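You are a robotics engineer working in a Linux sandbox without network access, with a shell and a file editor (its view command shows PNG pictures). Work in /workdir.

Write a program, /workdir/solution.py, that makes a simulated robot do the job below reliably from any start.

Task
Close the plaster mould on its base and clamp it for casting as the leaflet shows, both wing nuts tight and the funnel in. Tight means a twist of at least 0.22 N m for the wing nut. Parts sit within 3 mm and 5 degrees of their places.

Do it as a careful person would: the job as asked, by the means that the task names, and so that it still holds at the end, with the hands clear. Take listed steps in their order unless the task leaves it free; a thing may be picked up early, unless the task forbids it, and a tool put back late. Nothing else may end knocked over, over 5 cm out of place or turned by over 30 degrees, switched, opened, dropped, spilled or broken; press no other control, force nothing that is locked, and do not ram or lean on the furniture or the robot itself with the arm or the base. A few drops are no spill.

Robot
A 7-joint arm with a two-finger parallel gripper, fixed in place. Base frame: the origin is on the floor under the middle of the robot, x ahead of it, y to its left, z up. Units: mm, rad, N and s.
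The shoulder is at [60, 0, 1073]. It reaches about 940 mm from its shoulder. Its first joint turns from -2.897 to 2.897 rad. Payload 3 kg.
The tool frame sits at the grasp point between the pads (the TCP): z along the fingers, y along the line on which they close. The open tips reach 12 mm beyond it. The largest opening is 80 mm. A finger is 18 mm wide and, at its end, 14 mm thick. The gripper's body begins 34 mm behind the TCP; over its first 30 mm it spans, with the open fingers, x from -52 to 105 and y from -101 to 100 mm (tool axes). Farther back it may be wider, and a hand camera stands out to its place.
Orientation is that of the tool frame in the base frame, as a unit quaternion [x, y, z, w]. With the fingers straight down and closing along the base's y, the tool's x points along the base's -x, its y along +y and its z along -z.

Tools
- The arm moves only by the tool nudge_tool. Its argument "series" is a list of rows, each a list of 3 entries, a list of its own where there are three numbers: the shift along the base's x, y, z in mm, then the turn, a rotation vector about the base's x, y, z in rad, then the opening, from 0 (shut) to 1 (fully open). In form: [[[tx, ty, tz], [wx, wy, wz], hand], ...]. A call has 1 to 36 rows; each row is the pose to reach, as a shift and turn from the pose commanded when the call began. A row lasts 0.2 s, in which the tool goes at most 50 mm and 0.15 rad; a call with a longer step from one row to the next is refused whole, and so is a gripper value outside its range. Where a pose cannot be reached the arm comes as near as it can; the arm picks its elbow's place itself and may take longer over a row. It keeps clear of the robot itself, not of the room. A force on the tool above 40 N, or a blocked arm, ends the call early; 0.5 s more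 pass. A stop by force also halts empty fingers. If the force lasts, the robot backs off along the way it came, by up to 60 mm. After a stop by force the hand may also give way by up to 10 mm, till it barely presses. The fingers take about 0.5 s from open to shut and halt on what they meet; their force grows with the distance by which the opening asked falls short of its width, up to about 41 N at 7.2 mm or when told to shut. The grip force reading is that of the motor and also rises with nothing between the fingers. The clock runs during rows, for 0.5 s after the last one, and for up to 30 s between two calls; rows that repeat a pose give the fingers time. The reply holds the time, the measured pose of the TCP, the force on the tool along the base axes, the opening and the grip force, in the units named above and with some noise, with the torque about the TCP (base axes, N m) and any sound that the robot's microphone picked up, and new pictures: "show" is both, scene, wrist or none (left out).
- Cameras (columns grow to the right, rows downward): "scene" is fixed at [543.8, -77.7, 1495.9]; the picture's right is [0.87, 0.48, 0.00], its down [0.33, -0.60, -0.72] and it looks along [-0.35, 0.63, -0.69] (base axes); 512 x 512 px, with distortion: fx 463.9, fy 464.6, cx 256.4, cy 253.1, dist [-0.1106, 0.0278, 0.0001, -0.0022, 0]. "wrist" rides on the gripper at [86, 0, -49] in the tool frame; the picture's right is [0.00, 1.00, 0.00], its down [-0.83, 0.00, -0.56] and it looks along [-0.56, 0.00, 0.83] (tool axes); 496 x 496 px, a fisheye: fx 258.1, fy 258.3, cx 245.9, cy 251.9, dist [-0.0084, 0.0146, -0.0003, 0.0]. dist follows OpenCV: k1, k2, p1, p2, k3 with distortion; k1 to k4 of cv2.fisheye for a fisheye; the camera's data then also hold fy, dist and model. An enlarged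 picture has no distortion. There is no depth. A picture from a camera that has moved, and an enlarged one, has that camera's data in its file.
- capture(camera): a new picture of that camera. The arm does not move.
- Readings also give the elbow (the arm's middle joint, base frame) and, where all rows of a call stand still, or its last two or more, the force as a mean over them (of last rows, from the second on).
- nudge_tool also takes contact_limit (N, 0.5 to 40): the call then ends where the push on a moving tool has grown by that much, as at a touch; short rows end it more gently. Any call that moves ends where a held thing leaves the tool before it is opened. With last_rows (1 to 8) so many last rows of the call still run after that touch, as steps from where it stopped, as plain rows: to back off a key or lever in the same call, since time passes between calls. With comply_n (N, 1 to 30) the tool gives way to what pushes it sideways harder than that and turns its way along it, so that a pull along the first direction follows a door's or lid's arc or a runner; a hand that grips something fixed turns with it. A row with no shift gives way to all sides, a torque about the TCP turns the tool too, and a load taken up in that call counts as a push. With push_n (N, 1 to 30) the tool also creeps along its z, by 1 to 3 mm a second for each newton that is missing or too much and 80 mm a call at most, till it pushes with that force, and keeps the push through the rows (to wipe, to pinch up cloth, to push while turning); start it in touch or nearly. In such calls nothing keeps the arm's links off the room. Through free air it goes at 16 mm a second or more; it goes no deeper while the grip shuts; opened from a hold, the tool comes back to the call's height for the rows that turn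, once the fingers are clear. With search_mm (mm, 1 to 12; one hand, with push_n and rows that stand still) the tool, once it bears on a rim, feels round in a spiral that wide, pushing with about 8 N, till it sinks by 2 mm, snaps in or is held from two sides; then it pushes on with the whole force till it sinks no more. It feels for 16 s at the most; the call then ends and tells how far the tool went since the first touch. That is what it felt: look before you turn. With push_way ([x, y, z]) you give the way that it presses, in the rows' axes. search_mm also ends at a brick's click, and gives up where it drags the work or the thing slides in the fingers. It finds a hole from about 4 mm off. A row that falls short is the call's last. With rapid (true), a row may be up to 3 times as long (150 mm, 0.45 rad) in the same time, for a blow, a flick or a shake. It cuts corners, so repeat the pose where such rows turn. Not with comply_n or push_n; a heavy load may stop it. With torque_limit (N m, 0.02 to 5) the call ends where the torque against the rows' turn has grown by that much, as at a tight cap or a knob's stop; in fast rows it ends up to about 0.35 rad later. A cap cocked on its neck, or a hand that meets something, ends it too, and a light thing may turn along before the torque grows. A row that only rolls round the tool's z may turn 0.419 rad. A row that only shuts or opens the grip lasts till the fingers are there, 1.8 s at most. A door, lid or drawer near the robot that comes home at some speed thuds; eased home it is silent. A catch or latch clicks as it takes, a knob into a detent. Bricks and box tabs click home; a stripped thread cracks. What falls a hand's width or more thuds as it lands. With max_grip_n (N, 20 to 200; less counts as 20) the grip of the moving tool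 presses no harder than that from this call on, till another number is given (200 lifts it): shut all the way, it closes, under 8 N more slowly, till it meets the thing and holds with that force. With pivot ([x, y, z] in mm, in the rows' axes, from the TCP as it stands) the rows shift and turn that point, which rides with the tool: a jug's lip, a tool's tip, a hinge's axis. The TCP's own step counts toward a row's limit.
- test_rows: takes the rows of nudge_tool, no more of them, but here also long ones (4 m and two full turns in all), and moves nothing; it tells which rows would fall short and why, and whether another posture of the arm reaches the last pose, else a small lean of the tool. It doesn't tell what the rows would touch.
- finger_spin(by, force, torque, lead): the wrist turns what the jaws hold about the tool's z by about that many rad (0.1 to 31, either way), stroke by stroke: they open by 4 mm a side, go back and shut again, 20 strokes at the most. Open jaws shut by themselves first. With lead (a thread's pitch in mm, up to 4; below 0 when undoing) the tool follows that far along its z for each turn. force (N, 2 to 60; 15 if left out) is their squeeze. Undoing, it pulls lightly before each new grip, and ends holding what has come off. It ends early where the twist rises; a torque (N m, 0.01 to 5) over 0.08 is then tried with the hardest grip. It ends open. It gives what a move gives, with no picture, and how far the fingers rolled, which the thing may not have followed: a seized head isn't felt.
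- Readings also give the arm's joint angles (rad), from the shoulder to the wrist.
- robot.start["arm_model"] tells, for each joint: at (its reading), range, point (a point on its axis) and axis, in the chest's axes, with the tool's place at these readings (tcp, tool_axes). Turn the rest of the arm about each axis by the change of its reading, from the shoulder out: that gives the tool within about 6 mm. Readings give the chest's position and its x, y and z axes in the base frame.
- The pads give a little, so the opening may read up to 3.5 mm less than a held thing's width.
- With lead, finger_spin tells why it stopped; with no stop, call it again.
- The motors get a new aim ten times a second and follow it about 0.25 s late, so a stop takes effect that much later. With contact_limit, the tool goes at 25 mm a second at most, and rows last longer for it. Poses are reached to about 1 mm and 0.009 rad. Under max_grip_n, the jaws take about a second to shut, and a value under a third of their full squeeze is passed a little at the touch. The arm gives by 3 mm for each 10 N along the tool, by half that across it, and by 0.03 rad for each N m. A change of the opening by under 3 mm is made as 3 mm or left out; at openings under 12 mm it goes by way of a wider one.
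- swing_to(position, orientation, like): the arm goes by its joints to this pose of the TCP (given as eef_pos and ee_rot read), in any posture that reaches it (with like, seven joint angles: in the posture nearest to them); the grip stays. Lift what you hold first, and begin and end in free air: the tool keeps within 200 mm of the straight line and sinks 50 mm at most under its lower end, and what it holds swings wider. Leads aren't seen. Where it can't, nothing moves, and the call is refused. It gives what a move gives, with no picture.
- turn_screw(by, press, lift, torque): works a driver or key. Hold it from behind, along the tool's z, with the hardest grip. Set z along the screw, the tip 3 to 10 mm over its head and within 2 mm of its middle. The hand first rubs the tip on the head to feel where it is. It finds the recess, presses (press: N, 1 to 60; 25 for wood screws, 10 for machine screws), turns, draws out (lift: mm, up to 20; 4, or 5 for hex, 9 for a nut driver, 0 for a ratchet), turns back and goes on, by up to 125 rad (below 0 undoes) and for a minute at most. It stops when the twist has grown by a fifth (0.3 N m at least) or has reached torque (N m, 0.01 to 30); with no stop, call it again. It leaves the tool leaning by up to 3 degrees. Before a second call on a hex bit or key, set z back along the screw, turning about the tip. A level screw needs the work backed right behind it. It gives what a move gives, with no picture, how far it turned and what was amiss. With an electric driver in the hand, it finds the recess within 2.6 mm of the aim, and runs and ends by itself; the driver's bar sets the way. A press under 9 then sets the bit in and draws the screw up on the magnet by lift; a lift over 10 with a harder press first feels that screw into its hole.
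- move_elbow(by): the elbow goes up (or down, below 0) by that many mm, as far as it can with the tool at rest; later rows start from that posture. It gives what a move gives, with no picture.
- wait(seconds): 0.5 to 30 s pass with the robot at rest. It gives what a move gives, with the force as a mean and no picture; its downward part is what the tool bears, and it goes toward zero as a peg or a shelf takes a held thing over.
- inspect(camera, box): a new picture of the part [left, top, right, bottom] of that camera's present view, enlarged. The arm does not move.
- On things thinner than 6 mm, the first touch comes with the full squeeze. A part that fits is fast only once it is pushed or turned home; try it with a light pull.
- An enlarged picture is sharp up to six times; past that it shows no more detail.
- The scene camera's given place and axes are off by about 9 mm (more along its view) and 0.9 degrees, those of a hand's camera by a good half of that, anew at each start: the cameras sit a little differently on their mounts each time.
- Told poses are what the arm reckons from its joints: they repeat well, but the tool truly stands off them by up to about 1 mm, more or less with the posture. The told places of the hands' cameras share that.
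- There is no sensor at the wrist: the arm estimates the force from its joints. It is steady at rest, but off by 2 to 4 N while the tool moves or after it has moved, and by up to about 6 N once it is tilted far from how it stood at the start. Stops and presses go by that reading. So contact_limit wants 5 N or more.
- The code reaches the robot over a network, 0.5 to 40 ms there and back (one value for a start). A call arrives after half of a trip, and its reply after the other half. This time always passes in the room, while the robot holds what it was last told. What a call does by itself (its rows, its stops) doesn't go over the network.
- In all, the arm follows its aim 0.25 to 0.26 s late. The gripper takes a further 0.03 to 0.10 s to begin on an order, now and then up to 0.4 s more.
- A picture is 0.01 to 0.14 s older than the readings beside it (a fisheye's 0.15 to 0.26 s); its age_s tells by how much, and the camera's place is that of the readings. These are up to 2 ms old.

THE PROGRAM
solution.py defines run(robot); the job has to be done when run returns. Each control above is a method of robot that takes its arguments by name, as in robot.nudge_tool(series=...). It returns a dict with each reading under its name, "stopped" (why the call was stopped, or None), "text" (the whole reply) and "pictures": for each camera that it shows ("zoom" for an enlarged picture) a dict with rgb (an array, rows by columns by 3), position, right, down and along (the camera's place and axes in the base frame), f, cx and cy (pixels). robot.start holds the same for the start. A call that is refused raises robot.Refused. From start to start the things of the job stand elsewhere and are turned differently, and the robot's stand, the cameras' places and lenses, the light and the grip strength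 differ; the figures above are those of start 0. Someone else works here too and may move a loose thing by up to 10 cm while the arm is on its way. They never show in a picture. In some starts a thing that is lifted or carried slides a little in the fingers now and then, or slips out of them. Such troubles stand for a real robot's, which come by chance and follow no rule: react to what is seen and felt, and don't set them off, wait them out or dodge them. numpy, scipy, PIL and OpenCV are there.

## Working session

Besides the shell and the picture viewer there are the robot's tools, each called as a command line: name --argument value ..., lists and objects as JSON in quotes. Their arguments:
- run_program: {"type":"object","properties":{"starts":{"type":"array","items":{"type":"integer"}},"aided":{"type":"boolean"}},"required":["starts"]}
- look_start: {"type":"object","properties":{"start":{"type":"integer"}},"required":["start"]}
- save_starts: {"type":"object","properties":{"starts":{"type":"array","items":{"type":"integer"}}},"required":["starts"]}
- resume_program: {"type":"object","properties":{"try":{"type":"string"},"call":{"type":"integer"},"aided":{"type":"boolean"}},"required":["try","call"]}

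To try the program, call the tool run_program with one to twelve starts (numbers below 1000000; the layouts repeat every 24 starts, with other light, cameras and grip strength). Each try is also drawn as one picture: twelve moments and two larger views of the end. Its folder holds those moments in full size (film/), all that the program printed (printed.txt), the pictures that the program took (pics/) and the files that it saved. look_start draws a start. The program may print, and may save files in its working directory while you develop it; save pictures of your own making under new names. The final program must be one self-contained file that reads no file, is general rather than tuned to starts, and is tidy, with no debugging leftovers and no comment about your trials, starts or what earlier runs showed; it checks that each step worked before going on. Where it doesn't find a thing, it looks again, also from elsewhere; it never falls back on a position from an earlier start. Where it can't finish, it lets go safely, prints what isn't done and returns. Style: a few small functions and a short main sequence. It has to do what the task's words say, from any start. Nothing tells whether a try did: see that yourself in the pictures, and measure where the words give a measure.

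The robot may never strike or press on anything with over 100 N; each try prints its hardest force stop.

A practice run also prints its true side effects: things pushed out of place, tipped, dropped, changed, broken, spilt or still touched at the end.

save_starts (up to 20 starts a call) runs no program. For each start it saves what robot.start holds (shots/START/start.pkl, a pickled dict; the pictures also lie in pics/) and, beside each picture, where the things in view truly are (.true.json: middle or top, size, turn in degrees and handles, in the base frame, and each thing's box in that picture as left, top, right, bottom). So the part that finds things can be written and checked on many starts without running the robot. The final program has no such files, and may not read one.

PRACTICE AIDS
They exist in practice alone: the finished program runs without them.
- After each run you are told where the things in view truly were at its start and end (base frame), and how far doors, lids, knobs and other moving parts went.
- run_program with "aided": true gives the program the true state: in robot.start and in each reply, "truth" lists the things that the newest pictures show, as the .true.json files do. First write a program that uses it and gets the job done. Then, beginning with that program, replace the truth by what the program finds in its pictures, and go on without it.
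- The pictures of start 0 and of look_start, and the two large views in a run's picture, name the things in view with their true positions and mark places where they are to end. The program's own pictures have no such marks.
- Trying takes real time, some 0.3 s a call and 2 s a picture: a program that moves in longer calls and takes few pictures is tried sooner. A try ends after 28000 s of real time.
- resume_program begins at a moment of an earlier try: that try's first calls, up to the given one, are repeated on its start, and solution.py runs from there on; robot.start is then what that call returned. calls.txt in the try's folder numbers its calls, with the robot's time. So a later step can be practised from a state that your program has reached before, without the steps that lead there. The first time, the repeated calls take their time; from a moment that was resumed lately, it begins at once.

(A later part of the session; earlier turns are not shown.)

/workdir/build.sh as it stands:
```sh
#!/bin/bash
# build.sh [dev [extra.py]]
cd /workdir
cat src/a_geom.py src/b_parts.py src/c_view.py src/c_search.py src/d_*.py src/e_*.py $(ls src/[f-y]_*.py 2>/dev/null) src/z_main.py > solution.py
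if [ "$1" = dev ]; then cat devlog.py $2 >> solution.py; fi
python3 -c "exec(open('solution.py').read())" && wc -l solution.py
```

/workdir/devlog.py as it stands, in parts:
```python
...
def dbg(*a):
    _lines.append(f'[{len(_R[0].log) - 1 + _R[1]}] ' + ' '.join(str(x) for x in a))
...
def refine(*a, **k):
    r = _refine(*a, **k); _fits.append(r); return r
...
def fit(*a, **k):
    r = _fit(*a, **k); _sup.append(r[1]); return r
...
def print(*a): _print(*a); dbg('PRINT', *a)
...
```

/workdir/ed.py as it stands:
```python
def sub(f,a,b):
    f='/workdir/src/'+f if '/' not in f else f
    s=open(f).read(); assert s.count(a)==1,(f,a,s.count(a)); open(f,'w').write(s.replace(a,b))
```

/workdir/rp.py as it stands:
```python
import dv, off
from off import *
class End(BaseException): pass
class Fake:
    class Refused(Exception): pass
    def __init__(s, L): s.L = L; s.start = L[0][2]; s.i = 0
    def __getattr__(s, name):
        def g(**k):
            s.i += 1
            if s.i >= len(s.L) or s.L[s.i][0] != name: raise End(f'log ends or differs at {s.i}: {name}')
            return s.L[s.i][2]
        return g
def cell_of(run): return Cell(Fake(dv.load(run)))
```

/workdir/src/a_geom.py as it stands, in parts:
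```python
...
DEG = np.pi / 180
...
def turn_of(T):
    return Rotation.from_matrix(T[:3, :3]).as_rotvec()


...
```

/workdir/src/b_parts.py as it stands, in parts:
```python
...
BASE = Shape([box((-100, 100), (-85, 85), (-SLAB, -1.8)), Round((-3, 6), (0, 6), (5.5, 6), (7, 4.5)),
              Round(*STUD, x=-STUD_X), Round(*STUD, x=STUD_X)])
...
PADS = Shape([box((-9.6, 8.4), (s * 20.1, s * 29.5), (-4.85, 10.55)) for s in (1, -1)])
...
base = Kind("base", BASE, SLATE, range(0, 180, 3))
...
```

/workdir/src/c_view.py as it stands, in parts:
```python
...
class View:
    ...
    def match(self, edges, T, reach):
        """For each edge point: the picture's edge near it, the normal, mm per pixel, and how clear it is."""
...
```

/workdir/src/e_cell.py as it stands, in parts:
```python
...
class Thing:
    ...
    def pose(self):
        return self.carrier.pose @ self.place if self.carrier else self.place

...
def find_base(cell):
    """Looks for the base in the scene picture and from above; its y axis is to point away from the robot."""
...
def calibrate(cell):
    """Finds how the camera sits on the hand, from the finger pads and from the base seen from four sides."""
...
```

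View /workdir/v/a.png

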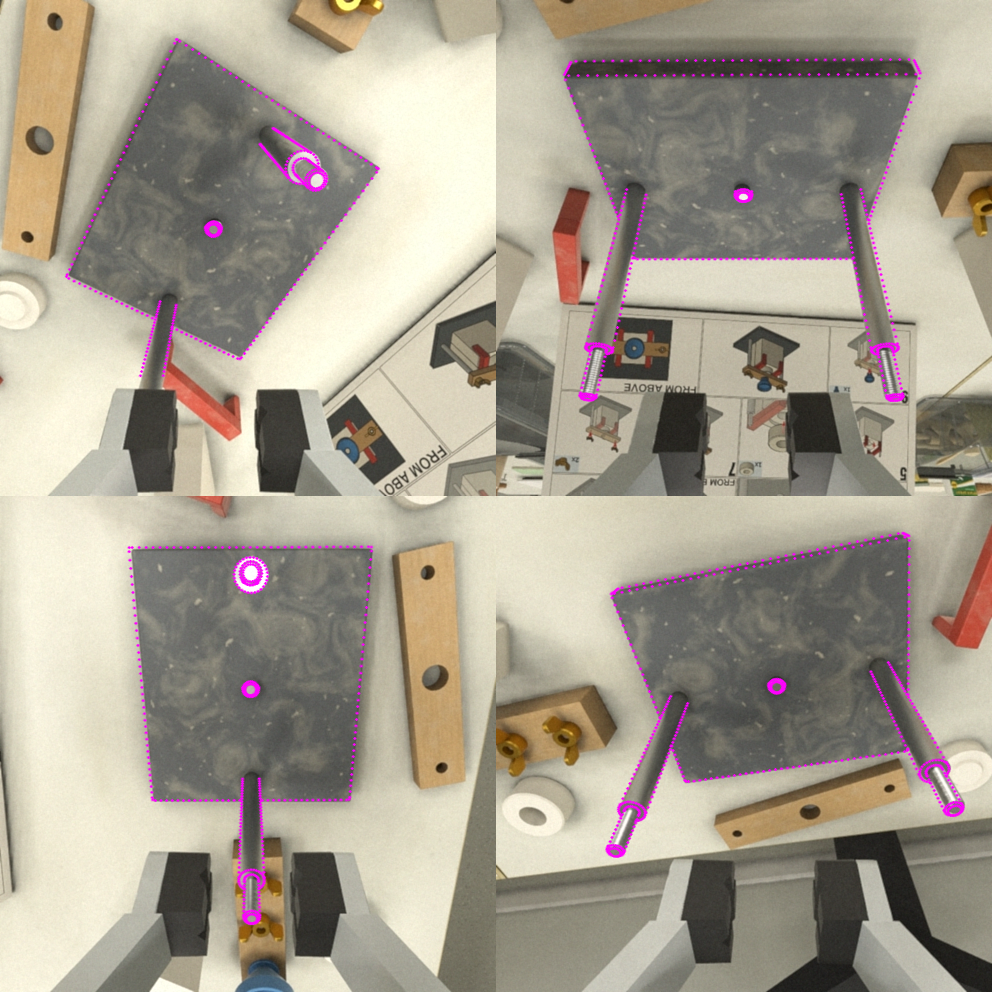

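```bash
cd /workdir && grep -E "fit |measure|grasp" runs/040_start252/dbg.txt | cut -c1-110 | awk '{printf "%s | ", substr($0,1,48); if (NR%3==0) print ""}' | head -50; echo; cat > t28.py <<'EOF'
import glob,re,sys,collections
import numpy as np
for f in sorted(glob.glob('runs/0[34]*/dbg.txt')):
    S=collections.defaultdict(list)
    for l in open(f):
        m=re.match(r'\[\d+\] fit (.+?) 1 (\d\.\d\d)',l)
        if m and m[1]!='base': S['sight'].append(float(m[2]))
        m=re.match(r'\[\d+\] measure base +(\d\.\d\d)',l)
        if m: S['base'].append(float(m[1]))
        m=re.match(r'\[\d+\] grasp .* (\d\.\d\d) w',l)
        if m: S['grasp'].append(float(m[1]))
    if S: print(f[5:18],' '.join(f'{k} {np.median(v):.2f} {np.sort(v)[:3]}' for k,v in S.items()))
EOF
python3 t28.py
```

```text
[0] fit base 1 0.77 [437.4 607.1 760.2] yaw 135. | [3] fit base 1 0.68 [428.7 602.2 764.6] yaw -45. | [3] fit base 1 0.67 [428.8 602.4 764.4] yaw -45. | 
[3] fit base 1 0.68 [428.7 602.2 764.7] yaw -45. | [3] fit base 1 0.21 [350.7 520.1 748.5] yaw -45. | [3] fit base 1 0.68 [428.7 602.2 764.8] yaw -45. | 
[19] fit leaflet 3 0.45 [-22.8 306.7 -18. ] yaw  | [19] fit bar 3 0.68 [   6.6 -142.6  -18. ] yaw 1 | [19] fit rest 3 0.68 [-228.8   -9.3  -18. ] yaw  | 
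[19] fit mould half 3 0.68 [-256.7   64.4  -18.  | [19] fit mould half 3 0.63 [267.9  96.4 -18. ] y | [19] fit yoke 3 0.77 [ 288.8 -136.4  -18. ] yaw  | 
[19] fit yoke 3 0.57 [143.7  64.3 -18. ] yaw 161 | [19] fit collar 3 0.63 [-249.8  -90.4  -18. ] ya | [19] fit plug 3 0.58 [ 149.5 -117.7  -18. ] yaw  | 
[19] fit funnel 3 0.55 [-277.6  -11.5   12. ] ya | [19] fit wing nut 3 0.66 [-168.6   -6.2   12. ]  | [19] fit wing nut 3 0.63 [-216.2   -8.6   12. ]  | 
[23] fit plug 1 0.79 [ 151.  -117.5  -18.4] yaw  | [24] fit plug 1 0.78 [ 151.  -117.2  -18.2] yaw  | [33] grasp plug [0.6 0.1 0.2] [-0.   0.2  0. ] 0 | 
[33] measure base  0.75 by [0.8 0.7 0.1] [-0.    | [36] grasp plug [-0.1  0.1 -0. ] [-0.  -0.2  0.  | [42] measure base  0.77 by [-0.3  0.3  0.3] [-0. | 
[42] measure plug  0.81 by [-0.7 -0.2 -0.3] [0.2 | [46] fit mould half 1 0.86 [-255.5   66.   -19.5 | [47] fit mould half 1 0.85 [-255.9   66.   -19.  | 
[56] grasp mould half [ 0.4 -0.  -0.1] [ 0.4  0. | [65] fit mould half 1 0.84 [269.7  98.7 -17.5] y | [66] fit mould half 1 0.85 [269.8  97.9 -17.5] y | 
[75] grasp mould half [0.1 0.1 0.1] [ 0.1 -0.4 - | [82] fit mould half 1 0.87 [-149.3 -138.3  -19.1 | [83] fit mould half 1 0.88 [-149.4 -138.1  -19.2 | 
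[90] grasp mould half [0.8 0.4 0.1] [-0.  -0.1 - | [90] measure base  0.75 by [ 0.1 -0.9 -1.1] [-0. | [94] grasp mould half [-0.1  0.  -0. ] [ 0.  -0. | 
[100] measure base  0.79 by [-0.2  0.5  0.8] [-0 | [100] measure mould half  0.88 by [-0.7 -0.5 -0. | [102] fit mould half 1 0.81 [299.2  50.3 -17.5]  | 
[103] fit mould half 1 0.81 [298.9  50.7 -17.4]  | [110] grasp mould half [ 0.2 -0.3  0. ] [-0.1  0 | [110] measure base  0.81 by [ 0.1 -0.1  0.2] [ 0 | 
[114] grasp mould half [-0.  0. -0.] [-0.1 -0.   | [120] measure base  0.80 by [-0.4  0.2 -0.2] [-0 | [120] measure mould half  0.84 by [0.5 0.5 0.2]  | 
[124] fit yoke 1 0.92 [ 290.9 -136.7  -17.9] yaw | [125] fit yoke 1 0.92 [ 291.  -136.6  -17.8] yaw | [132] grasp yoke [ 0.5 -0.   0.5] [ 0.  -0.2 -0. | 
[132] measure base  0.77 by [-0.7 -0.2  0.1] [-0 | [135] grasp yoke [-0.1  0.1 -0.3] [-0.   0.1  0. | [141] measure base  0.76 by [-0.1  0.2  0.5] [-0 | 
[141] measure yoke  0.87 by [0.4 0.3 0.3] [-0.3  | [145] fit yoke 1 0.87 [146.5  63.9 -18.8] yaw 16 | [146] fit yoke 1 0.89 [146.9  64.4 -18.6] yaw 16 | 
[153] grasp yoke [ 0.1 -0.2  0.5] [-0.  -1.3 -0. | [153] measure base  0.78 by [ 0.9 -0.3 -0.7] [ 0 | [156] grasp yoke [ 0.   0.1 -0.7] [ 0.  -0.1 -0. | 
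[162] measure base  0.80 by [-0.5  0.3 -0. ] [ 0 | [162] measure yoke  0.92 by [ 0.4  1.7 -1. ] [-0 | [166] fit collar 1 0.87 [-247.6  -89.7  -19.7] y | 
[167] fit collar 1 0.88 [-247.8  -89.5  -19.5] y | [174] grasp collar [0.4 0.1 0.6] [ 0.2 -0.1  0.  | [174] measure base  0.83 by [ 0.8 -0.7  0. ] [-0 | 
[177] grasp collar [ 0.   0.1 -0.1] [-0.  0. -0. | [183] measure base  0.71 by [-0.1  0.4 -0. ] [ 0 | [183] measure collar  0.77 by [ 0.2 -0.8  0. ] [ | 
[187] fit bar 1 0.80 [   7.7 -142.1  -19.1] yaw  | [188] fit bar 1 0.81 [   7.6 -141.9  -19.1] yaw  | [195] grasp bar [0.4 0.1 0.6] [-0.1 -0.2  0.1] 0 | 
[195] measure base  0.73 by [ 0.  -1.2 -0.3] [ 0 | [201] grasp bar [0.6 0.  0.1] [ 0.6 -5.9 -0.2] 0 | [201] measure base  0.75 by [-0.   0.5 -0.4] [-0 | 
[204] grasp bar [ 0.2  0.1 -0.3] [ 0.  -0.3 -0.  | [210] measure base  0.73 by [-0.6 -0.3  0.1] [-0 | [210] measure bar  0.89 by [-0.1 -0.6 -1. ] [-0. | 
[214] fit wing nut 1 0.73 [-214.1   -6.3   11.2] | [215] fit wing nut 1 0.76 [-214.8   -6.1   11.4] | [222] grasp wing nut [-0.3  0.1 -0.2] [-0.1  0.1 | 
[222] measure base  0.76 by [-0.6  2.6 -0.1] [0. | [225] grasp wing nut [ 0.2 -0.  -0. ] [-0.1 -0.1 | [232] measure base  0.76 by [ 0.2 -1.8 -0.4] [ 0 | 
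[232] measure wing nut  0.72 by [-1.   0.4 -0.5] | [235] measure wing nut  0.84 by [ 0.3 -0.2  0.8] | [241] measure wing nut  0.87 by [-0.   0.1 -0.1] | 
[247] measure wing nut  0.86 by [-0.   0.2  0.2] | [253] measure wing nut  0.86 by [0.  0.1 0. ] [0 | [259] measure wing nut  0.86 by [ 0.   0.3 -0.1] | 
[265] measure wing nut  0.86 by [ 0.2  0.2 -0.1] | [271] measure wing nut  0.87 by [0.1 0.1 0.4] [- | [277] measure wing nut  0.86 by [-0. -0. -0.] [- | 
[283] measure wing nut  0.85 by [ 0.   0.1 -0.1] | [289] measure wing nut  0.85 by [-0.1  0.2 -0.2] | [295] measure wing nut  0.85 by [ 0.1 -0.1  0. ] | 
[301] measure wing nut  0.88 by [ 0.3 -0.1 -0.1] | [307] measure wing nut  0.89 by [0.2 0.1 0.1] [- | [311] fit wing nut 1 0.73 [-167.4   -4.7   12.3] | 
[312] fit wing nut 1 0.75 [-166.9   -4.3   12.6] | [323] grasp wing nut [-0.7 -0.1 -0.1] [0.  0.6 0 | [332] fit wing nut 1 0.77 [-180.   -99.6  -18. ] | 
[333] fit wing nut 1 0.77 [-180.   -99.6  -18. ] | [340] grasp wing nut [ 0.   0.1 -1. ] [-0.8  0.3 | [340] measure base  0.79 by [-0.1  0.   0.7] [ 0 | 
[343] grasp wing nut [ 0.2 -0.1  0.1] [-0.1 -0.4 | [350] measure base  0.85 by [-1.2 -0.6 -0.1] [-0 | [350] measure wing nut  0.74 by [ 0. -1. -1.] [  | 
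[353] measure wing nut  0.89 by [-0.5 -0.1  0.5] | [359] measure wing nut  0.87 by [ 0.  -0.1  0.2] | [365] measure wing nut  0.89 by [ 0.  -0.2 -0. ] | 
[371] measure wing nut  0.88 by [-0.1 -0.1  0. ] | [377] measure wing nut  0.87 by [ 0.  -0.1 -0.1] | [383] measure wing nut  0.86 by [-0.1  0.1 -0. ] | 
[389] measure wing nut  0.88 by [0.1 0.1 0.1] [- | [395] measure wing nut  0.86 by [-0.   0.1 -0.2] | [401] measure wing nut  0.86 by [-0.   0.2  0. ] | 
[407] measure wing nut  0.86 by [-0.  -0.  -0.2] | [413] measure wing nut  0.86 by [-0.1 -0.3  0.2] | [419] measure wing nut  0.90 by [-0.5 -0.4  0.1] | 
[425] measure wing nut  0.90 by [ 0.2 -0.1 -0.6] | [427] measure wing nut  0.92 by [-0.2 -1.4 -0.9] | [433] measure wing nut  0.91 by [ 0.  -0.3 -0.1] | 
[439] measure wing nut  0.86 by [-0.2 -0.2  0.3] | [443] fit funnel 1 0.28 [-274.4   -1.9   12.7] y | [444] fit funnel 1 0.69 [-274.6   -7.8   12.5] y | 
[445] fit funnel 1 0.89 [-274.4   -8.6   11. ] y | [452] grasp funnel [ 1.   0.1 -1.1] [ 0.4 -0.4 - | [452] measure base  0.67 by [ 0.9  0.6 -0.2] [ 0 | 
[455] grasp funnel [ 0.3  0.1 -0.4] [0.1 0.  0.  | [461] measure base  0.79 by [0.1 0.5 0.1] [ 0.   | [461] measure funnel  0.81 by [-0.3 -0.7 -0.5] [ | 

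030_start49/d sight 0.86 [0.14 0.75 0.82] grasp 0.72 [0.7  0.72 0.76] base 0.94 [0.93 0.95]
031_start12/d sight 0.80 [0.77 0.78 0.78] grasp 0.86 [0.76 0.8  0.83] base 0.79 [0.3  0.32 0.56]
031_start13/d sight 0.88 [0.77 0.78 0.8 ] grasp 0.84 [0.71 0.75 0.81] base 0.81 [0.75 0.75 0.76]
031_start14/d sight 0.85 [0.74 0.75 0.8 ] grasp 0.85 [0.71 0.76 0.79] base 0.81 [0.73 0.77 0.78]
031_start15/d sight 0.85 [0.15 0.19 0.7 ] grasp 0.85 [0.77 0.78 0.8 ] base 0.82 [0.68 0.78 0.79]
031_start16/d sight 0.84 [0.83 0.83 0.83] grasp 0.84 [0.84 0.84 0.93]
031_start17/d sight 0.88 [0.75 0.76 0.78] grasp 0.84 [0.68 0.77 0.81] base 0.82 [0.74 0.74 0.76]
032_start16/d sight 0.89 [0.87 0.88 0.9 ] grasp 0.85 [0.8  0.85 0.89] base 0.91 [0.91 0.91]
033_start12/d base 0.20 [0.2]
035_start18/d sight 0.84 [0.71 0.75 0.75] grasp 0.83 [0.7  0.7  0.71] base 0.82 [0.7  0.75 0.75]
035_start19/d sight 0.91 [0.8  0.81 0.81] grasp 0.90 [0.74 0.81 0.82] base 0.83 [0.75 0.77 0.78]
035_start20/d sight 0.90 [0.8  0.81 0.82] grasp 0.90 [0.79 0.82 0.83] base 0.84 [0.75 0.76 0.76]
035_start21/d sight 0.93 [0.83 0.84 0.85] grasp 0.88 [0.86 0.88 0.95]
035_start22/d sight 0.83 [0.18 0.22 0.69] grasp 0.84 [0.76 0.79 0.8 ] base 0.83 [0.69 0.73 0.76]
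038_start23/d sight 0.84 [0.84 0.85] grasp 0.74 [0.73 0.75] base 0.95 [0.95 0.95]
038_start45/d sight 0.84 [0.81 0.81 0.87] grasp 0.74 [0.71 0.74 0.86] base 0.91 [0.88 0.94]
039_start16/d sight 0.86 [0.83 0.85 0.87] grasp 0.89 [0.83 0.89 0.92] base 0.91 [0.9  0.91]
039_start45/d sight 0.83 [0.81 0.81 0.86] grasp 0.82 [0.8  0.82 0.87] base 0.92 [0.9  0.93]
039_start51/d sight 0.87 [0.85 0.86 0.88] grasp 0.87 [0.81 0.87 0.87] base 0.89 [0.87 0.91]
040_start242/ sight 0.87 [0.77 0.78 0.78] grasp 0.85 [0.76 0.8  0.8 ] base 0.83 [0.74 0.77 0.77]
040_start243/ sight 0.88 [0.8 0.8 0.8] grasp 0.86 [0.75 0.76 0.78] base 0.84 [0.73 0.74 0.75]
040_start249/ sight 0.88 [0.77 0.78 0.79] grasp 0.90 [0.79 0.79 0.8 ] base 0.85 [0.78 0.79 0.8 ]
040_start251/ sight 0.90 [0.8  0.81 0.82] grasp 0.90 [0.78 0.82 0.83] base 0.85 [0.77 0.78 0.8 ]
040_start252/ sight 0.81 [0.28 0.69 0.73] grasp 0.85 [0.74 0.75 0.77] base 0.77 [0.67 0.71 0.73]
040_start256/ sight 0.84 [0.7  0.72 0.77] grasp 0.86 [0.47 0.74 0.76] base 0.83 [0.72 0.74 0.77]
040_start261/ sight 0.88 [0.78 0.78 0.78] grasp 0.85 [0.65 0.77 0.78] base 0.81 [0.13 0.68 0.72]
040_start263/ sight 0.88 [0.78 0.81 0.83] grasp 0.88 [0.75 0.79 0.82] base 0.84 [0.76 0.77 0.81]
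```

```bash
cd /workdir && cat > t29.py <<'EOF'
from rp import *
np.set_printoptions(precision=2)
fm=off.fit_mount; R=[]
def fit_mount(pv,views,mount,slab):
    r=fm(pv,views,mount,slab); R.append((r,pv,views)); return r
off.fit_mount=fit_mount
for run in sys.argv[1:]:
    R.clear(); c=cell_of(run); find_base(c); calibrate(c)
    r,pv,views=max(R,key=lambda r:r[0][0]); print(run,r[0],'mount',(inv(c.told_mount)@c.mount)[:3,3],turn_of(inv(c.told_mount)@c.mount)/DEG)
    for v in views:
        v.camera=v.tool@c.mount
        s0=refine([v],base,c.base.pose,[1e-3]*6,(0.8,))[1]
        T,s=refine([v],base,c.base.pose,(3,3,3,.02,.02,.02),(5,3,2,1.2,.8,.6)); D=inv(c.base.pose)@T
        print('  %.2f -> %.2f'%(s0,s),D[:3,3],turn_of(D)/DEG,'grain %.2f'%v.grain, v.data['f'], v.data.get('age_s'))
    m,sl=c.mount,c.base.pose
    for k in range(3):
        s,m,sl=fm(pv,views,m,sl); print('  again %.3f'%s,(inv(c.mount)@m)[:3,3],turn_of(inv(c.mount)@m)/DEG,(inv(c.base.pose)@sl)[:3,3])
EOF
python3 t29.py 040_start252 040_start256 040_start263
```

```text
040_start252 0.6635578490469924 mount [-1.79  2.28 -3.5 ] [ 0.25  0.33 -0.72]
  0.47 -> 0.80 [-1.29  0.36 -0.7 ] [-0.23  0.41  0.02] grain 1.42 395.6 0.171
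  0.42 -> 0.70 [ 0.97  0.44 -0.37] [-0.09 -0.01 -0.21] grain 1.63 399.6 0.155
  0.62 -> 0.82 [-0.69 -0.95  0.47] [-0.41  0.37 -0.1 ] grain 1.40 400.9 0.166
  0.65 -> 0.78 [-0.28 -0.41  0.24] [-0.43  0.44 -0.09] grain 1.47 396.9 0.183
  again 0.659 [0.15 0.22 0.25] [ 0.08 -0.05  0.1 ] [ 0.01  0.03 -0.13]
  again 0.658 [0.16 0.25 0.28] [ 0.09 -0.05  0.11] [ 0.02  0.04 -0.16]
  again 0.661 [0.18 0.16 0.19] [ 0.06 -0.06  0.1 ] [ 0.    0.01 -0.11]
040_start256 0.7624787252199094 mount [3.16 0.07 1.51] [ 0.13 -0.19 -0.03]
  0.78 -> 0.80 [ 0.26 -0.19 -0.07] [-0.13 -0.1   0.05] grain 0.87 395.0 0.198
  0.69 -> 0.71 [-0.16 -0.01 -0.12] [-0.02 -0.01  0.08] grain 1.04 399.6 0.198
  0.80 -> 0.84 [0.32 0.15 0.26] [-0.04 -0.07 -0.  ] grain 0.84 400.1 0.199
  0.75 -> 0.77 [ 0.12 -0.4  -0.03] [-0.2  -0.14  0.  ] grain 0.88 397.7 0.192
  again 0.763 [-0. -0. -0.] [-0.  0. -0.] [0. 0. 0.]
  again 0.763 [-0. -0. -0.] [-0.  0. -0.] [0. 0. 0.]
  again 0.763 [-0. -0. -0.] [-0.  0. -0.] [0. 0. 0.]
040_start263 0.809788676564899 mount [ 3.6   4.76 -5.91] [ 0.33  0.08 -0.07]
  0.78 -> 0.85 [-0.32  0.26 -0.17] [-0.11  0.11  0.01] grain 1.37 395.6 0.198
  0.68 -> 0.76 [ 0.33 -0.23 -0.41] [-0.01 -0.   -0.01] grain 1.51 399.6 0.199
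  0.85 -> 0.89 [-0.17  0.02  0.37] [-0.02  0.05  0.03] grain 1.35 400.8 0.21
  0.72 -> 0.80 [-0.17 -0.54  0.17] [-0.17  0.03 -0.01] grain 1.34 397.1 0.201
  again 0.809 [ 0.01  0.   -0.01] [-0. -0.  0.] [-0.   -0.    0.01]
  again 0.809 [ 0.01  0.   -0.01] [-0. -0.  0.] [-0.   -0.    0.01]
  again 0.809 [ 0.01  0.   -0.01] [-0. -0.  0.] [-0.   -0.    0.01]
```

```bash
cd /workdir && cat > t30.py <<'EOF'
from rp import *
np.set_printoptions(precision=2)
fm=off.fit_mount; R=[]
def fit_mount(pv,views,mount,slab):
    r=fm(pv,views,mount,slab); R.append((r,pv,views,mount,slab)); return r
off.fit_mount=fit_mount
def fm2(pad_view, views, mount, slab, a, b):
    spread = [2, 2, 3, 0.01, 0.01, 0.01, 6, 6, 2, 0.02, 0.01] + [a,a,a,b,b,b] * len(views)
    for reaches in (16, 12, 9, 6, 4), (8, 5, 3, 2, 1.2), (2, 1.2, 0.8, 0.6):
        links = [(pad_view, PADS, lambda x: inv(mount @ pose(*x[:6])) @ pose(*mount[:3, 3] * x[10]))]
        for i, view in enumerate(views):
            view.camera = view.tool @ mount
            links.append((view, BASE, lambda x, tool=view.tool, i=11 + 6 * i: inv(
                tool @ pose(*x[i:i + 6]) @ mount @ pose(*x[:6])) @ slab @ pose(*x[6:9], rz=x[9])))
        x, support = fit(links, spread, reaches)
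        mount, slab = mount @ pose(*x[:6]), slab @ pose(*x[6:9], rz=x[9])
    return support, mount, slab
def fm3(pad_view, views, mount, slab, a, b):
    spread = [2, 2, 3, 0.01, 0.01, 0.01, 6, 6, 2, 0.02, 0.01] + [a,a,a,b,b,b] * len(views)
    for reaches in (16, 12, 9, 6, 4), (8, 5, 3, 2, 1.2), (3, 2, 1.2, 0.8, 0.6):
        links = [(pad_view, PADS, lambda x: inv(mount @ pose(*x[:6])) @ pose(*mount[:3, 3] * x[10]))]
        for i, view in enumerate(views):
            view.camera = view.tool @ mount
            links.append((view, BASE, lambda x, tool=view.tool, i=11 + 6 * i: inv(
                tool @ pose(*x[i:i + 6]) @ mount @ pose(*x[:6])) @ slab @ pose(*x[6:9], rz=x[9])))
        x, support = fit(links, spread, reaches)
        mount, slab = mount @ pose(*x[:6]), slab @ pose(*x[6:9], rz=x[9])
    return support, mount, slab
for run in sys.argv[1:]:
    R.clear(); c=cell_of(run); find_base(c); calibrate(c)
    r,pv,views,m0,s0=max(R,key=lambda r:r[0][0]); print(run,'%.2f'%r[0], c.base.pose[:3,3])
    for f,a,b in (fm3,.4,.001),(fm2,.7,.002),(fm3,.7,.002),(fm3,1,.003):
        s,m,sl=f(pv,views,m0,s0,a,b); print('  ',a,'%.3f'%s,(inv(c.mount)@m)[:3,3],turn_of(inv(c.mount)@m)/DEG,(inv(c.base.pose)@sl)[:3,3])
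EOF
python3 t30.py 040_start252 040_start256 040_start263 040_start243 031_start12; grep -i "base" runs/040_start252/*.txt | grep -v dbg | head -5
```

```text
040_start252 0.66 [430.03 600.46 768.07]
   0.4 0.668 [ 0.37 -0.07 -0.09] [-0.02 -0.08  0.06] [ 0.01 -0.05  0.09]
   0.7 0.729 [0.36 0.14 0.21] [ 0.07 -0.17  0.16] [ 0.33  0.36 -0.4 ]
   0.7 0.728 [0.35 0.13 0.2 ] [ 0.06 -0.16  0.15] [ 0.33  0.35 -0.39]
   1 0.754 [0.38 0.14 0.25] [ 0.06 -0.18  0.22] [ 0.6   0.67 -0.41]
040_start256 0.76 [360.86 600.69 768.77]
   0.4 0.763 [0. 0. 0.] [-0. -0.  0.] [-0.  0.  0.]
   0.7 0.766 [-0.06  0.01  0.02] [ 0.    0.01 -0.02] [-0.07  0.07 -0.03]
   0.7 0.767 [-0.06  0.01  0.02] [ 0.    0.01 -0.02] [-0.07  0.07 -0.03]
   1 0.769 [-0.09  0.02  0.02] [ 0.01  0.02 -0.04] [-0.11  0.13 -0.03]
040_start263 0.81 [219.32 600.77 767.94]
   0.4 0.810 [ 0.01  0.01 -0.01] [ 0. -0.  0.] [-0.   -0.    0.01]
   0.7 0.813 [-0.02  0.02 -0.04] [ 0.    0.01 -0.01] [0.05 0.07 0.02]
   0.7 0.814 [-0.04  0.02 -0.02] [ 0.    0.01 -0.01] [0.05 0.07 0.  ]
   1 0.815 [-0.05  0.04 -0.03] [ 0.    0.01 -0.01] [0.07 0.12 0.02]
040_start243 0.76 [679.61  70.06 768.23]
   0.4 0.758 [-0. -0. -0.] [-0.  0. -0.] [ 0. -0.  0.]
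   0.7 0.767 [-0.06  0.01  0.03] [0.01 0.02 0.  ] [-0.02  0.08 -0.11]
   0.7 0.767 [-0.06  0.01  0.03] [0.01 0.01 0.01] [-0.02  0.08 -0.11]
   1 0.774 [-0.08  0.02  0.05] [0.01 0.02 0.01] [-0.02  0.16 -0.13]
031_start12 0.69 [431.89 600.99 765.93]
   0.4 0.689 [ 0.01  0.01 -0.02] [-0.   -0.    0.01] [ 0.01 -0.01  0.07]
   0.7 0.742 [-0.05 -0.43 -0.03] [-0.16  0.01 -0.04] [-0.08  0.01  0.23]
   0.7 0.743 [-0.05 -0.47 -0.04] [-0.18  0.01 -0.04] [-0.07  0.    0.29]
   1 0.754 [-0.09 -0.47 -0.02] [-0.17  0.02 -0.07] [-0.2   0.09  0.21]
```

```bash
cd /workdir && PYTHONPATH=. python3 -c "
from ed import sub
sub('e_cell.py','[0.4, 0.4, 0.4, 0.001, 0.001, 0.001] * len(views)','[0.8, 0.8, 0.8, 0.002, 0.002, 0.002] * len(views)')
" && ./build.sh dev
```

```text
1656 solution.py
```

run_program --starts '[240,241,244,245,246,247,248,250]'

```text
start 240: the program ran to its end; ended at 964 s after 455 calls; force stops 0; side effects: none; picture: runs/041_start240/film.png
truly, at the start (base frame, mm): plaster foot plug middle [211.0, 754.0, 761.0], turned 126.0 degrees; plaster mould half middle [134.0, 823.0, 802.0], turned -173.0 degrees; plaster mould half middle [542.0, 385.0, 802.0], turned 162.0 degrees; mould yoke middle [319.0, 344.0, 773.0], turned -7.0 degrees; mould yoke middle [403.0, 405.0, 773.0], turned 25.0 degrees; plaster collar middle [-13.0, 642.0, 763.0], turned 72.0 degrees; clamp bar middle [139.0, 497.0, 758.0], turned -46.0 degrees; slip funnel middle [51.0, 730.0, 788.0], turned 148.0 degrees; wing nut middle [104.0, 697.0, 791.0], turned 58.0 degrees; wing nut middle [144.0, 671.0, 791.0], turned 58.0 degrees; casting base middle [255.0, 566.0, 835.0], turned -45.0 degrees; leaflet middle [471.0, 782.0, 883.0], turned -45.0 degrees
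truly, at the end (base frame, mm): plaster mould half middle [242.0, 554.0, 820.0], turned 136.0 degrees; plaster mould half middle [269.0, 580.0, 820.0], turned -44.0 degrees; mould yoke middle [285.0, 538.0, 864.0], turned -45.0 degrees; mould yoke middle [226.0, 596.0, 864.0], turned -46.0 degrees; plaster collar middle [254.0, 566.0, 881.0], turned 12.0 degrees; clamp bar middle [255.0, 567.0, 902.0], turned -45.0 degrees; slip funnel middle [255.0, 566.0, 918.0], turned 135.0 degrees; wing nut middle [200.0, 621.0, 921.0], turned -88.0 degrees; wing nut middle [309.0, 510.0, 921.0], turned -97.0 degrees; casting base middle [254.0, 566.0, 835.0], turned -45.0 degrees; funnel rest middle [94.0, 703.0, 768.0], turned -33.0 degrees; leaflet middle [471.0, 782.0, 883.0], turned -45.0 degrees
truly, parts that move: spares box back clip turns from 0 (shut) to 120 (open) degrees: 0 at the start, 0 to 0 on the way, 0 at the end
The mould is closed and clamped, and the funnel is in.

start 241: the program ran to its end; ended at 862 s after 414 calls; force stops 0; side effects: none; picture: runs/041_start241/film.png
truly, at the start (base frame, mm): plaster foot plug middle [427.0, 661.0, 761.0], turned -130.0 degrees; plaster mould half middle [289.0, 748.0, 802.0], turned 176.0 degrees; plaster mould half middle [647.0, 397.0, 802.0], turned -53.0 degrees; mould yoke middle [488.0, 234.0, 773.0], turned 35.0 degrees; mould yoke middle [552.0, 318.0, 773.0], turned -149.0 degrees; plaster collar middle [201.0, 468.0, 763.0], turned 48.0 degrees; clamp bar middle [327.0, 340.0, 758.0], turned 148.0 degrees; slip funnel middle [152.0, 624.0, 788.0], turned 148.0 degrees; wing nut middle [205.0, 592.0, 791.0], turned 58.0 degrees; wing nut middle [246.0, 567.0, 791.0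], turned 58.0 degrees; red picture tile middle [658.0, 71.0, 757.0], turned 140.0 degrees; casting base middle [396.0, 495.0, 835.0], turned -45.0 degrees; blue picture tile middle [721.0, 141.0, 757.0], turned -140.0 degrees
truly, at the end (base frame, mm): plaster mould half middle [383.0, 482.0, 820.0], turned 134.0 degrees; plaster mould half middle [409.0, 508.0, 820.0], turned -46.0 degrees; mould yoke middle [425.0, 466.0, 864.0], turned 134.0 degrees; mould yoke middle [368.0, 524.0, 864.0], turned -45.0 degrees; plaster collar middle [397.0, 496.0, 881.0], turned -43.0 degrees; clamp bar middle [397.0, 495.0, 902.0], turned 135.0 degrees; slip funnel middle [396.0, 495.0, 918.0], turned 135.0 degrees; wing nut middle [341.0, 551.0, 921.0], turned 76.0 degrees; wing nut middle [451.0, 439.0, 921.0], turned -99.0 degrees; casting base middle [396.0, 495.0, 835.0], turned -45.0 degrees; funnel rest middle [194.0, 598.0, 768.0], turned -32.0 degrees; leaflet middle [598.0, 758.0, 883.0], turned -59.0 degrees
truly, parts that move: spares box back clip turns from 0 (shut) to 120 (open) degrees: 0 at the start, 0 to 0 on the way, 0 at the end
The mould is closed and clamped, and the funnel is in.

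start 244: the program ran to its end; ended at 1391 s after 582 calls; force stops 0; side effects: none; picture: runs/041_start244/film.png
truly, at the start (base frame, mm): plaster foot plug middle [168.0, 567.0, 761.0], turned 150.0 degrees; plaster mould half middle [235.0, 784.0, 802.0], turned -72.0 degrees; plaster mould half middle [662.0, 341.0, 802.0], turned -54.0 degrees; mould yoke middle [452.0, 352.0, 773.0], turned 14.0 degrees; mould yoke middle [577.0, 448.0, 773.0], turned 160.0 degrees; plaster collar middle [61.0, 653.0, 763.0], turned 34.0 degrees; clamp bar middle [280.0, 427.0, 758.0], turned -40.0 degrees; slip funnel middle [134.0, 729.0, 788.0], turned 142.0 degrees; wing nut middle [183.0, 691.0, 791.0], turned 52.0 degrees; wing nut middle [221.0, 661.0, 791.0], turned 52.0 degrees; funnel rest middle [174.0, 698.0, 768.0], turned -38.0 degrees; casting base middle [361.0, 530.0, 835.0], turned -45.0 degrees
truly, at the end (base frame, mm): plaster mould half middle [374.0, 544.0, 820.0], turned -46.0 degrees; plaster mould half middle [347.0, 518.0, 820.0], turned 134.0 degrees; mould yoke middle [390.0, 502.0, 864.0], turned -46.0 degrees; mould yoke middle [333.0, 560.0, 864.0], turned -45.0 degrees; plaster collar middle [362.0, 531.0, 881.0], turned -26.0 degrees; clamp bar middle [361.0, 531.0, 902.0], turned -46.0 degrees; slip funnel middle [362.0, 531.0, 918.0], turned 134.0 degrees; wing nut middle [306.0, 587.0, 921.0], turned 177.0 degrees; wing nut middle [415.0, 475.0, 921.0], turned 69.0 degrees; casting base middle [361.0, 531.0, 835.0], turned -46.0 degrees; funnel rest middle [174.0, 698.0, 768.0], turned -38.0 degrees; leaflet middle [558.0, 786.0, 883.0], turned -48.0 degrees
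truly, parts that move: spares box back clip turns from 0 (shut) to 120 (open) degrees: 0 at the start, 0 to 0 on the way, 0 at the end
Trouble: the part slipped out of the fingers.
Trouble: the part slipped out of the fingers.
The mould is closed and clamped, and the funnel is in.

start 245: the program ran to its end; ended at 1062 s after 525 calls; force stops 0; side effects: none; picture: runs/041_start245/film.png
truly, at the start (base frame, mm): plaster foot plug middle [125.0, 560.0, 761.0], turned -54.0 degrees; plaster mould half middle [216.0, 852.0, 802.0], turned -62.0 degrees; plaster mould half middle [575.0, 358.0, 802.0], turned 69.0 degrees; mould yoke middle [521.0, 464.0, 773.0], turned 28.0 degrees; mould yoke middle [422.0, 337.0, 773.0], turned -93.0 degrees; plaster collar middle [265.0, 742.0, 763.0], turned -14.0 degrees; clamp bar middle [244.0, 453.0, 758.0], turned -48.0 degrees; slip funnel middle [126.0, 769.0, 788.0], turned 131.0 degrees; wing nut middle [167.0, 723.0, 791.0], turned 41.0 degrees; wing nut middle [198.0, 687.0, 791.0], turned 41.0 degrees; casting base middle [325.0, 566.0, 835.0], turned -45.0 degrees
truly, at the end (base frame, mm): plaster mould half middle [313.0, 553.0, 820.0], turned 134.0 degrees; plaster mould half middle [339.0, 579.0, 820.0], turned -46.0 degrees; mould yoke middle [297.0, 596.0, 864.0], turned 135.0 degrees; mould yoke middle [355.0, 537.0, 864.0], turned 134.0 degrees; plaster collar middle [326.0, 566.0, 881.0], turned 76.0 degrees; clamp bar middle [326.0, 567.0, 902.0], turned 134.0 degrees; slip funnel middle [326.0, 566.0, 918.0], turned -46.0 degrees; wing nut middle [271.0, 622.0, 921.0], turned 69.0 degrees; wing nut middle [380.0, 510.0, 921.0], turned 71.0 degrees; casting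 base middle [325.0, 566.0, 835.0], turned -46.0 degrees; leaflet middle [545.0, 763.0, 883.0], turned -53.0 degrees; funnel rest middle [159.0, 732.0, 768.0], turned -48.0 degrees
truly, parts that move: spares box back clip turns from 0 (shut) to 120 (open) degrees: 0 at the start, 0 to 0 on the way, 0 at the end
Trouble: the part slipped out of the fingers.
The mould is closed and clamped, and the funnel is in.

start 246: the program ran to its end; ended at 907 s after 436 calls; force stops 0; side effects: none; picture: runs/041_start246/film.png
truly, at the start (base frame, mm): plaster foot plug middle [257.0, 572.0, 761.0], turned -49.0 degrees; plaster mould half middle [299.0, 846.0, 802.0], turned 165.0 degrees; plaster mould half middle [674.0, 492.0, 802.0], turned 110.0 degrees; mould yoke middle [601.0, 365.0, 773.0], turned 135.0 degrees; mould yoke middle [504.0, 418.0, 773.0], turned 45.0 degrees; plaster collar middle [107.0, 645.0, 763.0], turned -101.0 degrees; clamp bar middle [396.0, 436.0, 758.0], turned -56.0 degrees; slip funnel middle [211.0, 732.0, 788.0], turned 134.0 degrees; wing nut middle [254.0, 687.0, 791.0], turned 44.0 degrees; wing nut middle [288.0, 653.0, 791.0], turned 44.0 degrees; red picture tile middle [693.0, 177.0, 757.0], turned 140.0 degrees
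truly, at the end (base frame, mm): plaster mould half middle [445.0, 615.0, 820.0], turned -45.0 degrees; plaster mould half middle [419.0, 588.0, 820.0], turned 135.0 degrees; mould yoke middle [402.0, 630.0, 864.0], turned -45.0 degrees; mould yoke middle [460.0, 572.0, 864.0], turned -45.0 degrees; plaster collar middle [432.0, 601.0, 881.0], turned 64.0 degrees; clamp bar middle [431.0, 601.0, 902.0], turned -45.0 degrees; slip funnel middle [432.0, 602.0, 918.0], turned 135.0 degrees; wing nut middle [376.0, 656.0, 921.0], turned 78.0 degrees; wing nut middle [486.0, 546.0, 921.0], turned -97.0 degrees; casting base middle [431.0, 601.0, 835.0], turned -45.0 degrees; funnel rest middle [246.0, 696.0, 768.0], turned -46.0 degrees; leaflet middle [661.0, 807.0, 883.0], turned -43.0 degrees
truly, parts that move: spares box back clip turns from 0 (shut) to 120 (open) degrees: 0 at the start, 0 to 0 on the way, 0 at the end; tool box back clip turns from 0 (shut) to 120 (open) degrees: 0 at the start, 0 to 0 on the way, 0 at the end
The mould is closed and clamped, and the funnel is in.

start 247: the program ran to its end; ended at 893 s after 435 calls; force stops 0; side effects: none; picture: runs/041_start247/film.png
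truly, at the start (base frame, mm): plaster foot plug middle [231.0, 529.0, 761.0], turned -105.0 degrees; plaster mould half middle [362.0, 807.0, 802.0], turned -106.0 degrees; plaster mould half middle [523.0, 698.0, 802.0], turned 148.0 degrees; mould yoke middle [604.0, 258.0, 773.0], turned 80.0 degrees; mould yoke middle [656.0, 357.0, 773.0], turned -172.0 degrees; plaster collar middle [162.0, 668.0, 763.0], turned -66.0 degrees; clamp bar middle [413.0, 400.0, 758.0], turned -31.0 degrees; slip funnel middle [233.0, 748.0, 788.0], turned 129.0 degrees; wing nut middle [271.0, 699.0, 791.0], turned 39.0 degrees; wing nut middle [302.0, 662.0, 791.0], turned 39.0 degrees
truly, at the end (base frame, mm): plaster mould half middle [479.0, 576.0, 820.0], turned -48.0 degrees; plaster mould half middle [452.0, 551.0, 820.0], turned 132.0 degrees; mould yoke middle [493.0, 534.0, 864.0], turned 132.0 degrees; mould yoke middle [439.0, 594.0, 864.0], turned 132.0 degrees; plaster collar middle [466.0, 565.0, 881.0], turned -143.0 degrees; clamp bar middle [465.0, 564.0, 902.0], turned -48.0 degrees; slip funnel middle [465.0, 564.0, 918.0], turned -49.0 degrees; wing nut middle [518.0, 506.0, 921.0], turned 80.0 degrees; wing nut middle [413.0, 621.0, 921.0], turned 65.0 degrees; casting base middle [466.0, 564.0, 835.0], turned -48.0 degrees; funnel rest middle [264.0, 709.0, 768.0], turned -51.0 degrees; leaflet middle [670.0, 826.0, 883.0], turned -43.0 degrees
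truly, parts that move: spares box back clip turns from 0 (shut) to 120 (open) degrees: 0 at the start, 0 to 0 on the way, 0 at the end; tool box back clip turns from 0 (shut) to 120 (open) degrees: 0 at the start, 0 to 0 on the way, 0 at the end; rib box back clip turns from 0 (shut) to 120 (open) degrees: 0 at the start, 0 to 0 on the way, 0 at the end
The mould is closed and clamped, and the funnel is in.

start 248: the program ran to its end; ended at 1102 s after 523 calls; force stops 0; side effects: none; picture: runs/041_start248/film.png
truly, at the start (base frame, mm): plaster foot plug middle [211.0, 802.0, 761.0], turned 19.0 degrees; plaster mould half middle [303.0, 721.0, 802.0], turned 150.0 degrees; plaster mould half middle [513.0, 435.0, 802.0], turned -108.0 degrees; mould yoke middle [560.0, 307.0, 773.0], turned 149.0 degrees; mould yoke middle [595.0, 507.0, 773.0], turned -109.0 degrees; plaster collar middle [143.0, 579.0, 763.0], turned -97.0 degrees; clamp bar middle [285.0, 429.0, 758.0], turned -47.0 degrees; slip funnel middle [133.0, 727.0, 788.0], turned 138.0 degrees; wing nut middle [179.0, 686.0, 791.0], turned 48.0 degrees; wing nut middle [214.0, 654.0, 791.0], turned 48.0 degrees; red picture tile middle [622.0, 106.0, 757.0], turned 140.0 degrees; casting base middle [361.0, 530.0, 835.0], turned -45.0 degrees; blue picture tile middle [686.0, 177.0, 757.0], turned -140.0 degrees
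truly, at the end (base frame, mm): plaster mould half middle [374.0, 544.0, 820.0], turned -46.0 degrees; plaster mould half middle [348.0, 517.0, 820.0], turned 134.0 degrees; mould yoke middle [389.0, 502.0, 864.0], turned -46.0 degrees; mould yoke middle [332.0, 560.0, 864.0], turned 135.0 degrees; plaster collar middle [362.0, 531.0, 881.0], turned -142.0 degrees; clamp bar middle [361.0, 531.0, 902.0], turned -46.0 degrees; slip funnel middle [360.0, 530.0, 918.0], turned 134.0 degrees; wing nut middle [306.0, 586.0, 921.0], turned -108.0 degrees; wing nut middle [415.0, 475.0, 921.0], turned -101.0 degrees; casting base middle [361.0, 530.0, 835.0], turned -45.0 degrees; funnel rest middle [170.0, 694.0, 768.0], turned -42.0 degrees; leaflet middle [572.0, 781.0, 883.0], turned -47.0 degrees
truly, parts that move: spares box back clip turns from 0 (shut) to 120 (open) degrees: 0 at the start, 0 to 0 on the way, 0 at the end; tool box back clip turns from 0 (shut) to 120 (open) degrees: 0 at the start, 0 to 0 on the way, 0 at the end
Trouble: the part slipped out of the fingers.
Trouble: the part slipped out of the fingers.
The mould is closed and clamped, and the funnel is in.

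start 250: the program ran to its end; ended at 1026 s after 471 calls; force stops 0; side effects: none; picture: runs/041_start250/film.png
truly, at the start (base frame, mm): plaster foot plug middle [240.0, 768.0, 761.0], turned -28.0 degrees; plaster mould half middle [345.0, 700.0, 802.0], turned 70.0 degrees; plaster mould half middle [694.0, 450.0, 802.0], turned 26.0 degrees; mould yoke middle [522.0, 400.0, 773.0], turned -79.0 degrees; mould yoke middle [548.0, 234.0, 773.0], turned 76.0 degrees; plaster collar middle [105.0, 663.0, 763.0], turned -122.0 degrees; clamp bar middle [342.0, 344.0, 758.0], turned 143.0 degrees; slip funnel middle [219.0, 680.0, 788.0], turned 131.0 degrees; wing nut middle [260.0, 634.0, 791.0], turned 41.0 degrees; wing nut middle [292.0, 598.0, 791.0], turned 41.0 degrees; casting base middle [396.0, 495.0, 835.0], turned -45.0 degrees; funnel rest middle [252.0, 643.0, 768.0], turned -49.0 degrees
truly, at the end (base frame, mm): plaster mould half middle [410.0, 509.0, 820.0], turned -46.0 degrees; plaster mould half middle [383.0, 483.0, 820.0], turned 134.0 degrees; mould yoke middle [369.0, 525.0, 864.0], turned -46.0 degrees; mould yoke middle [424.0, 466.0, 864.0], turned 134.0 degrees; plaster collar middle [397.0, 496.0, 881.0], turned 73.0 degrees; clamp bar middle [396.0, 495.0, 902.0], turned 135.0 degrees; slip funnel middle [396.0, 494.0, 918.0], turned -54.0 degrees; wing nut middle [451.0, 439.0, 921.0], turned 82.0 degrees; wing nut middle [341.0, 550.0, 921.0], turned 75.0 degrees; casting base middle [396.0, 495.0, 835.0], turned -45.0 degrees; funnel rest middle [252.0, 643.0, 768.0], turned -49.0 degrees; leaflet middle [570.0, 751.0, 883.0], turned -52.0 degrees
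truly, parts that move: spares box back clip turns from 0 (shut) to 120 (open) degrees: 0 at the start, 0 to 0 on the way, 0 at the end; roller box back clip turns from 0 (shut) to 120 (open) degrees: 0 at the start, 0 to 0 on the way, 0 at the end; tool box back clip turns from 0 (shut) to 120 (open) degrees: 0 at the start, 0 to 0 on the way, 0 at the end
Trouble: the second yoke is not seen in its place.
Trouble: the collar is not seen in its place.
The mould is closed and clamped, and the funnel is in.
```

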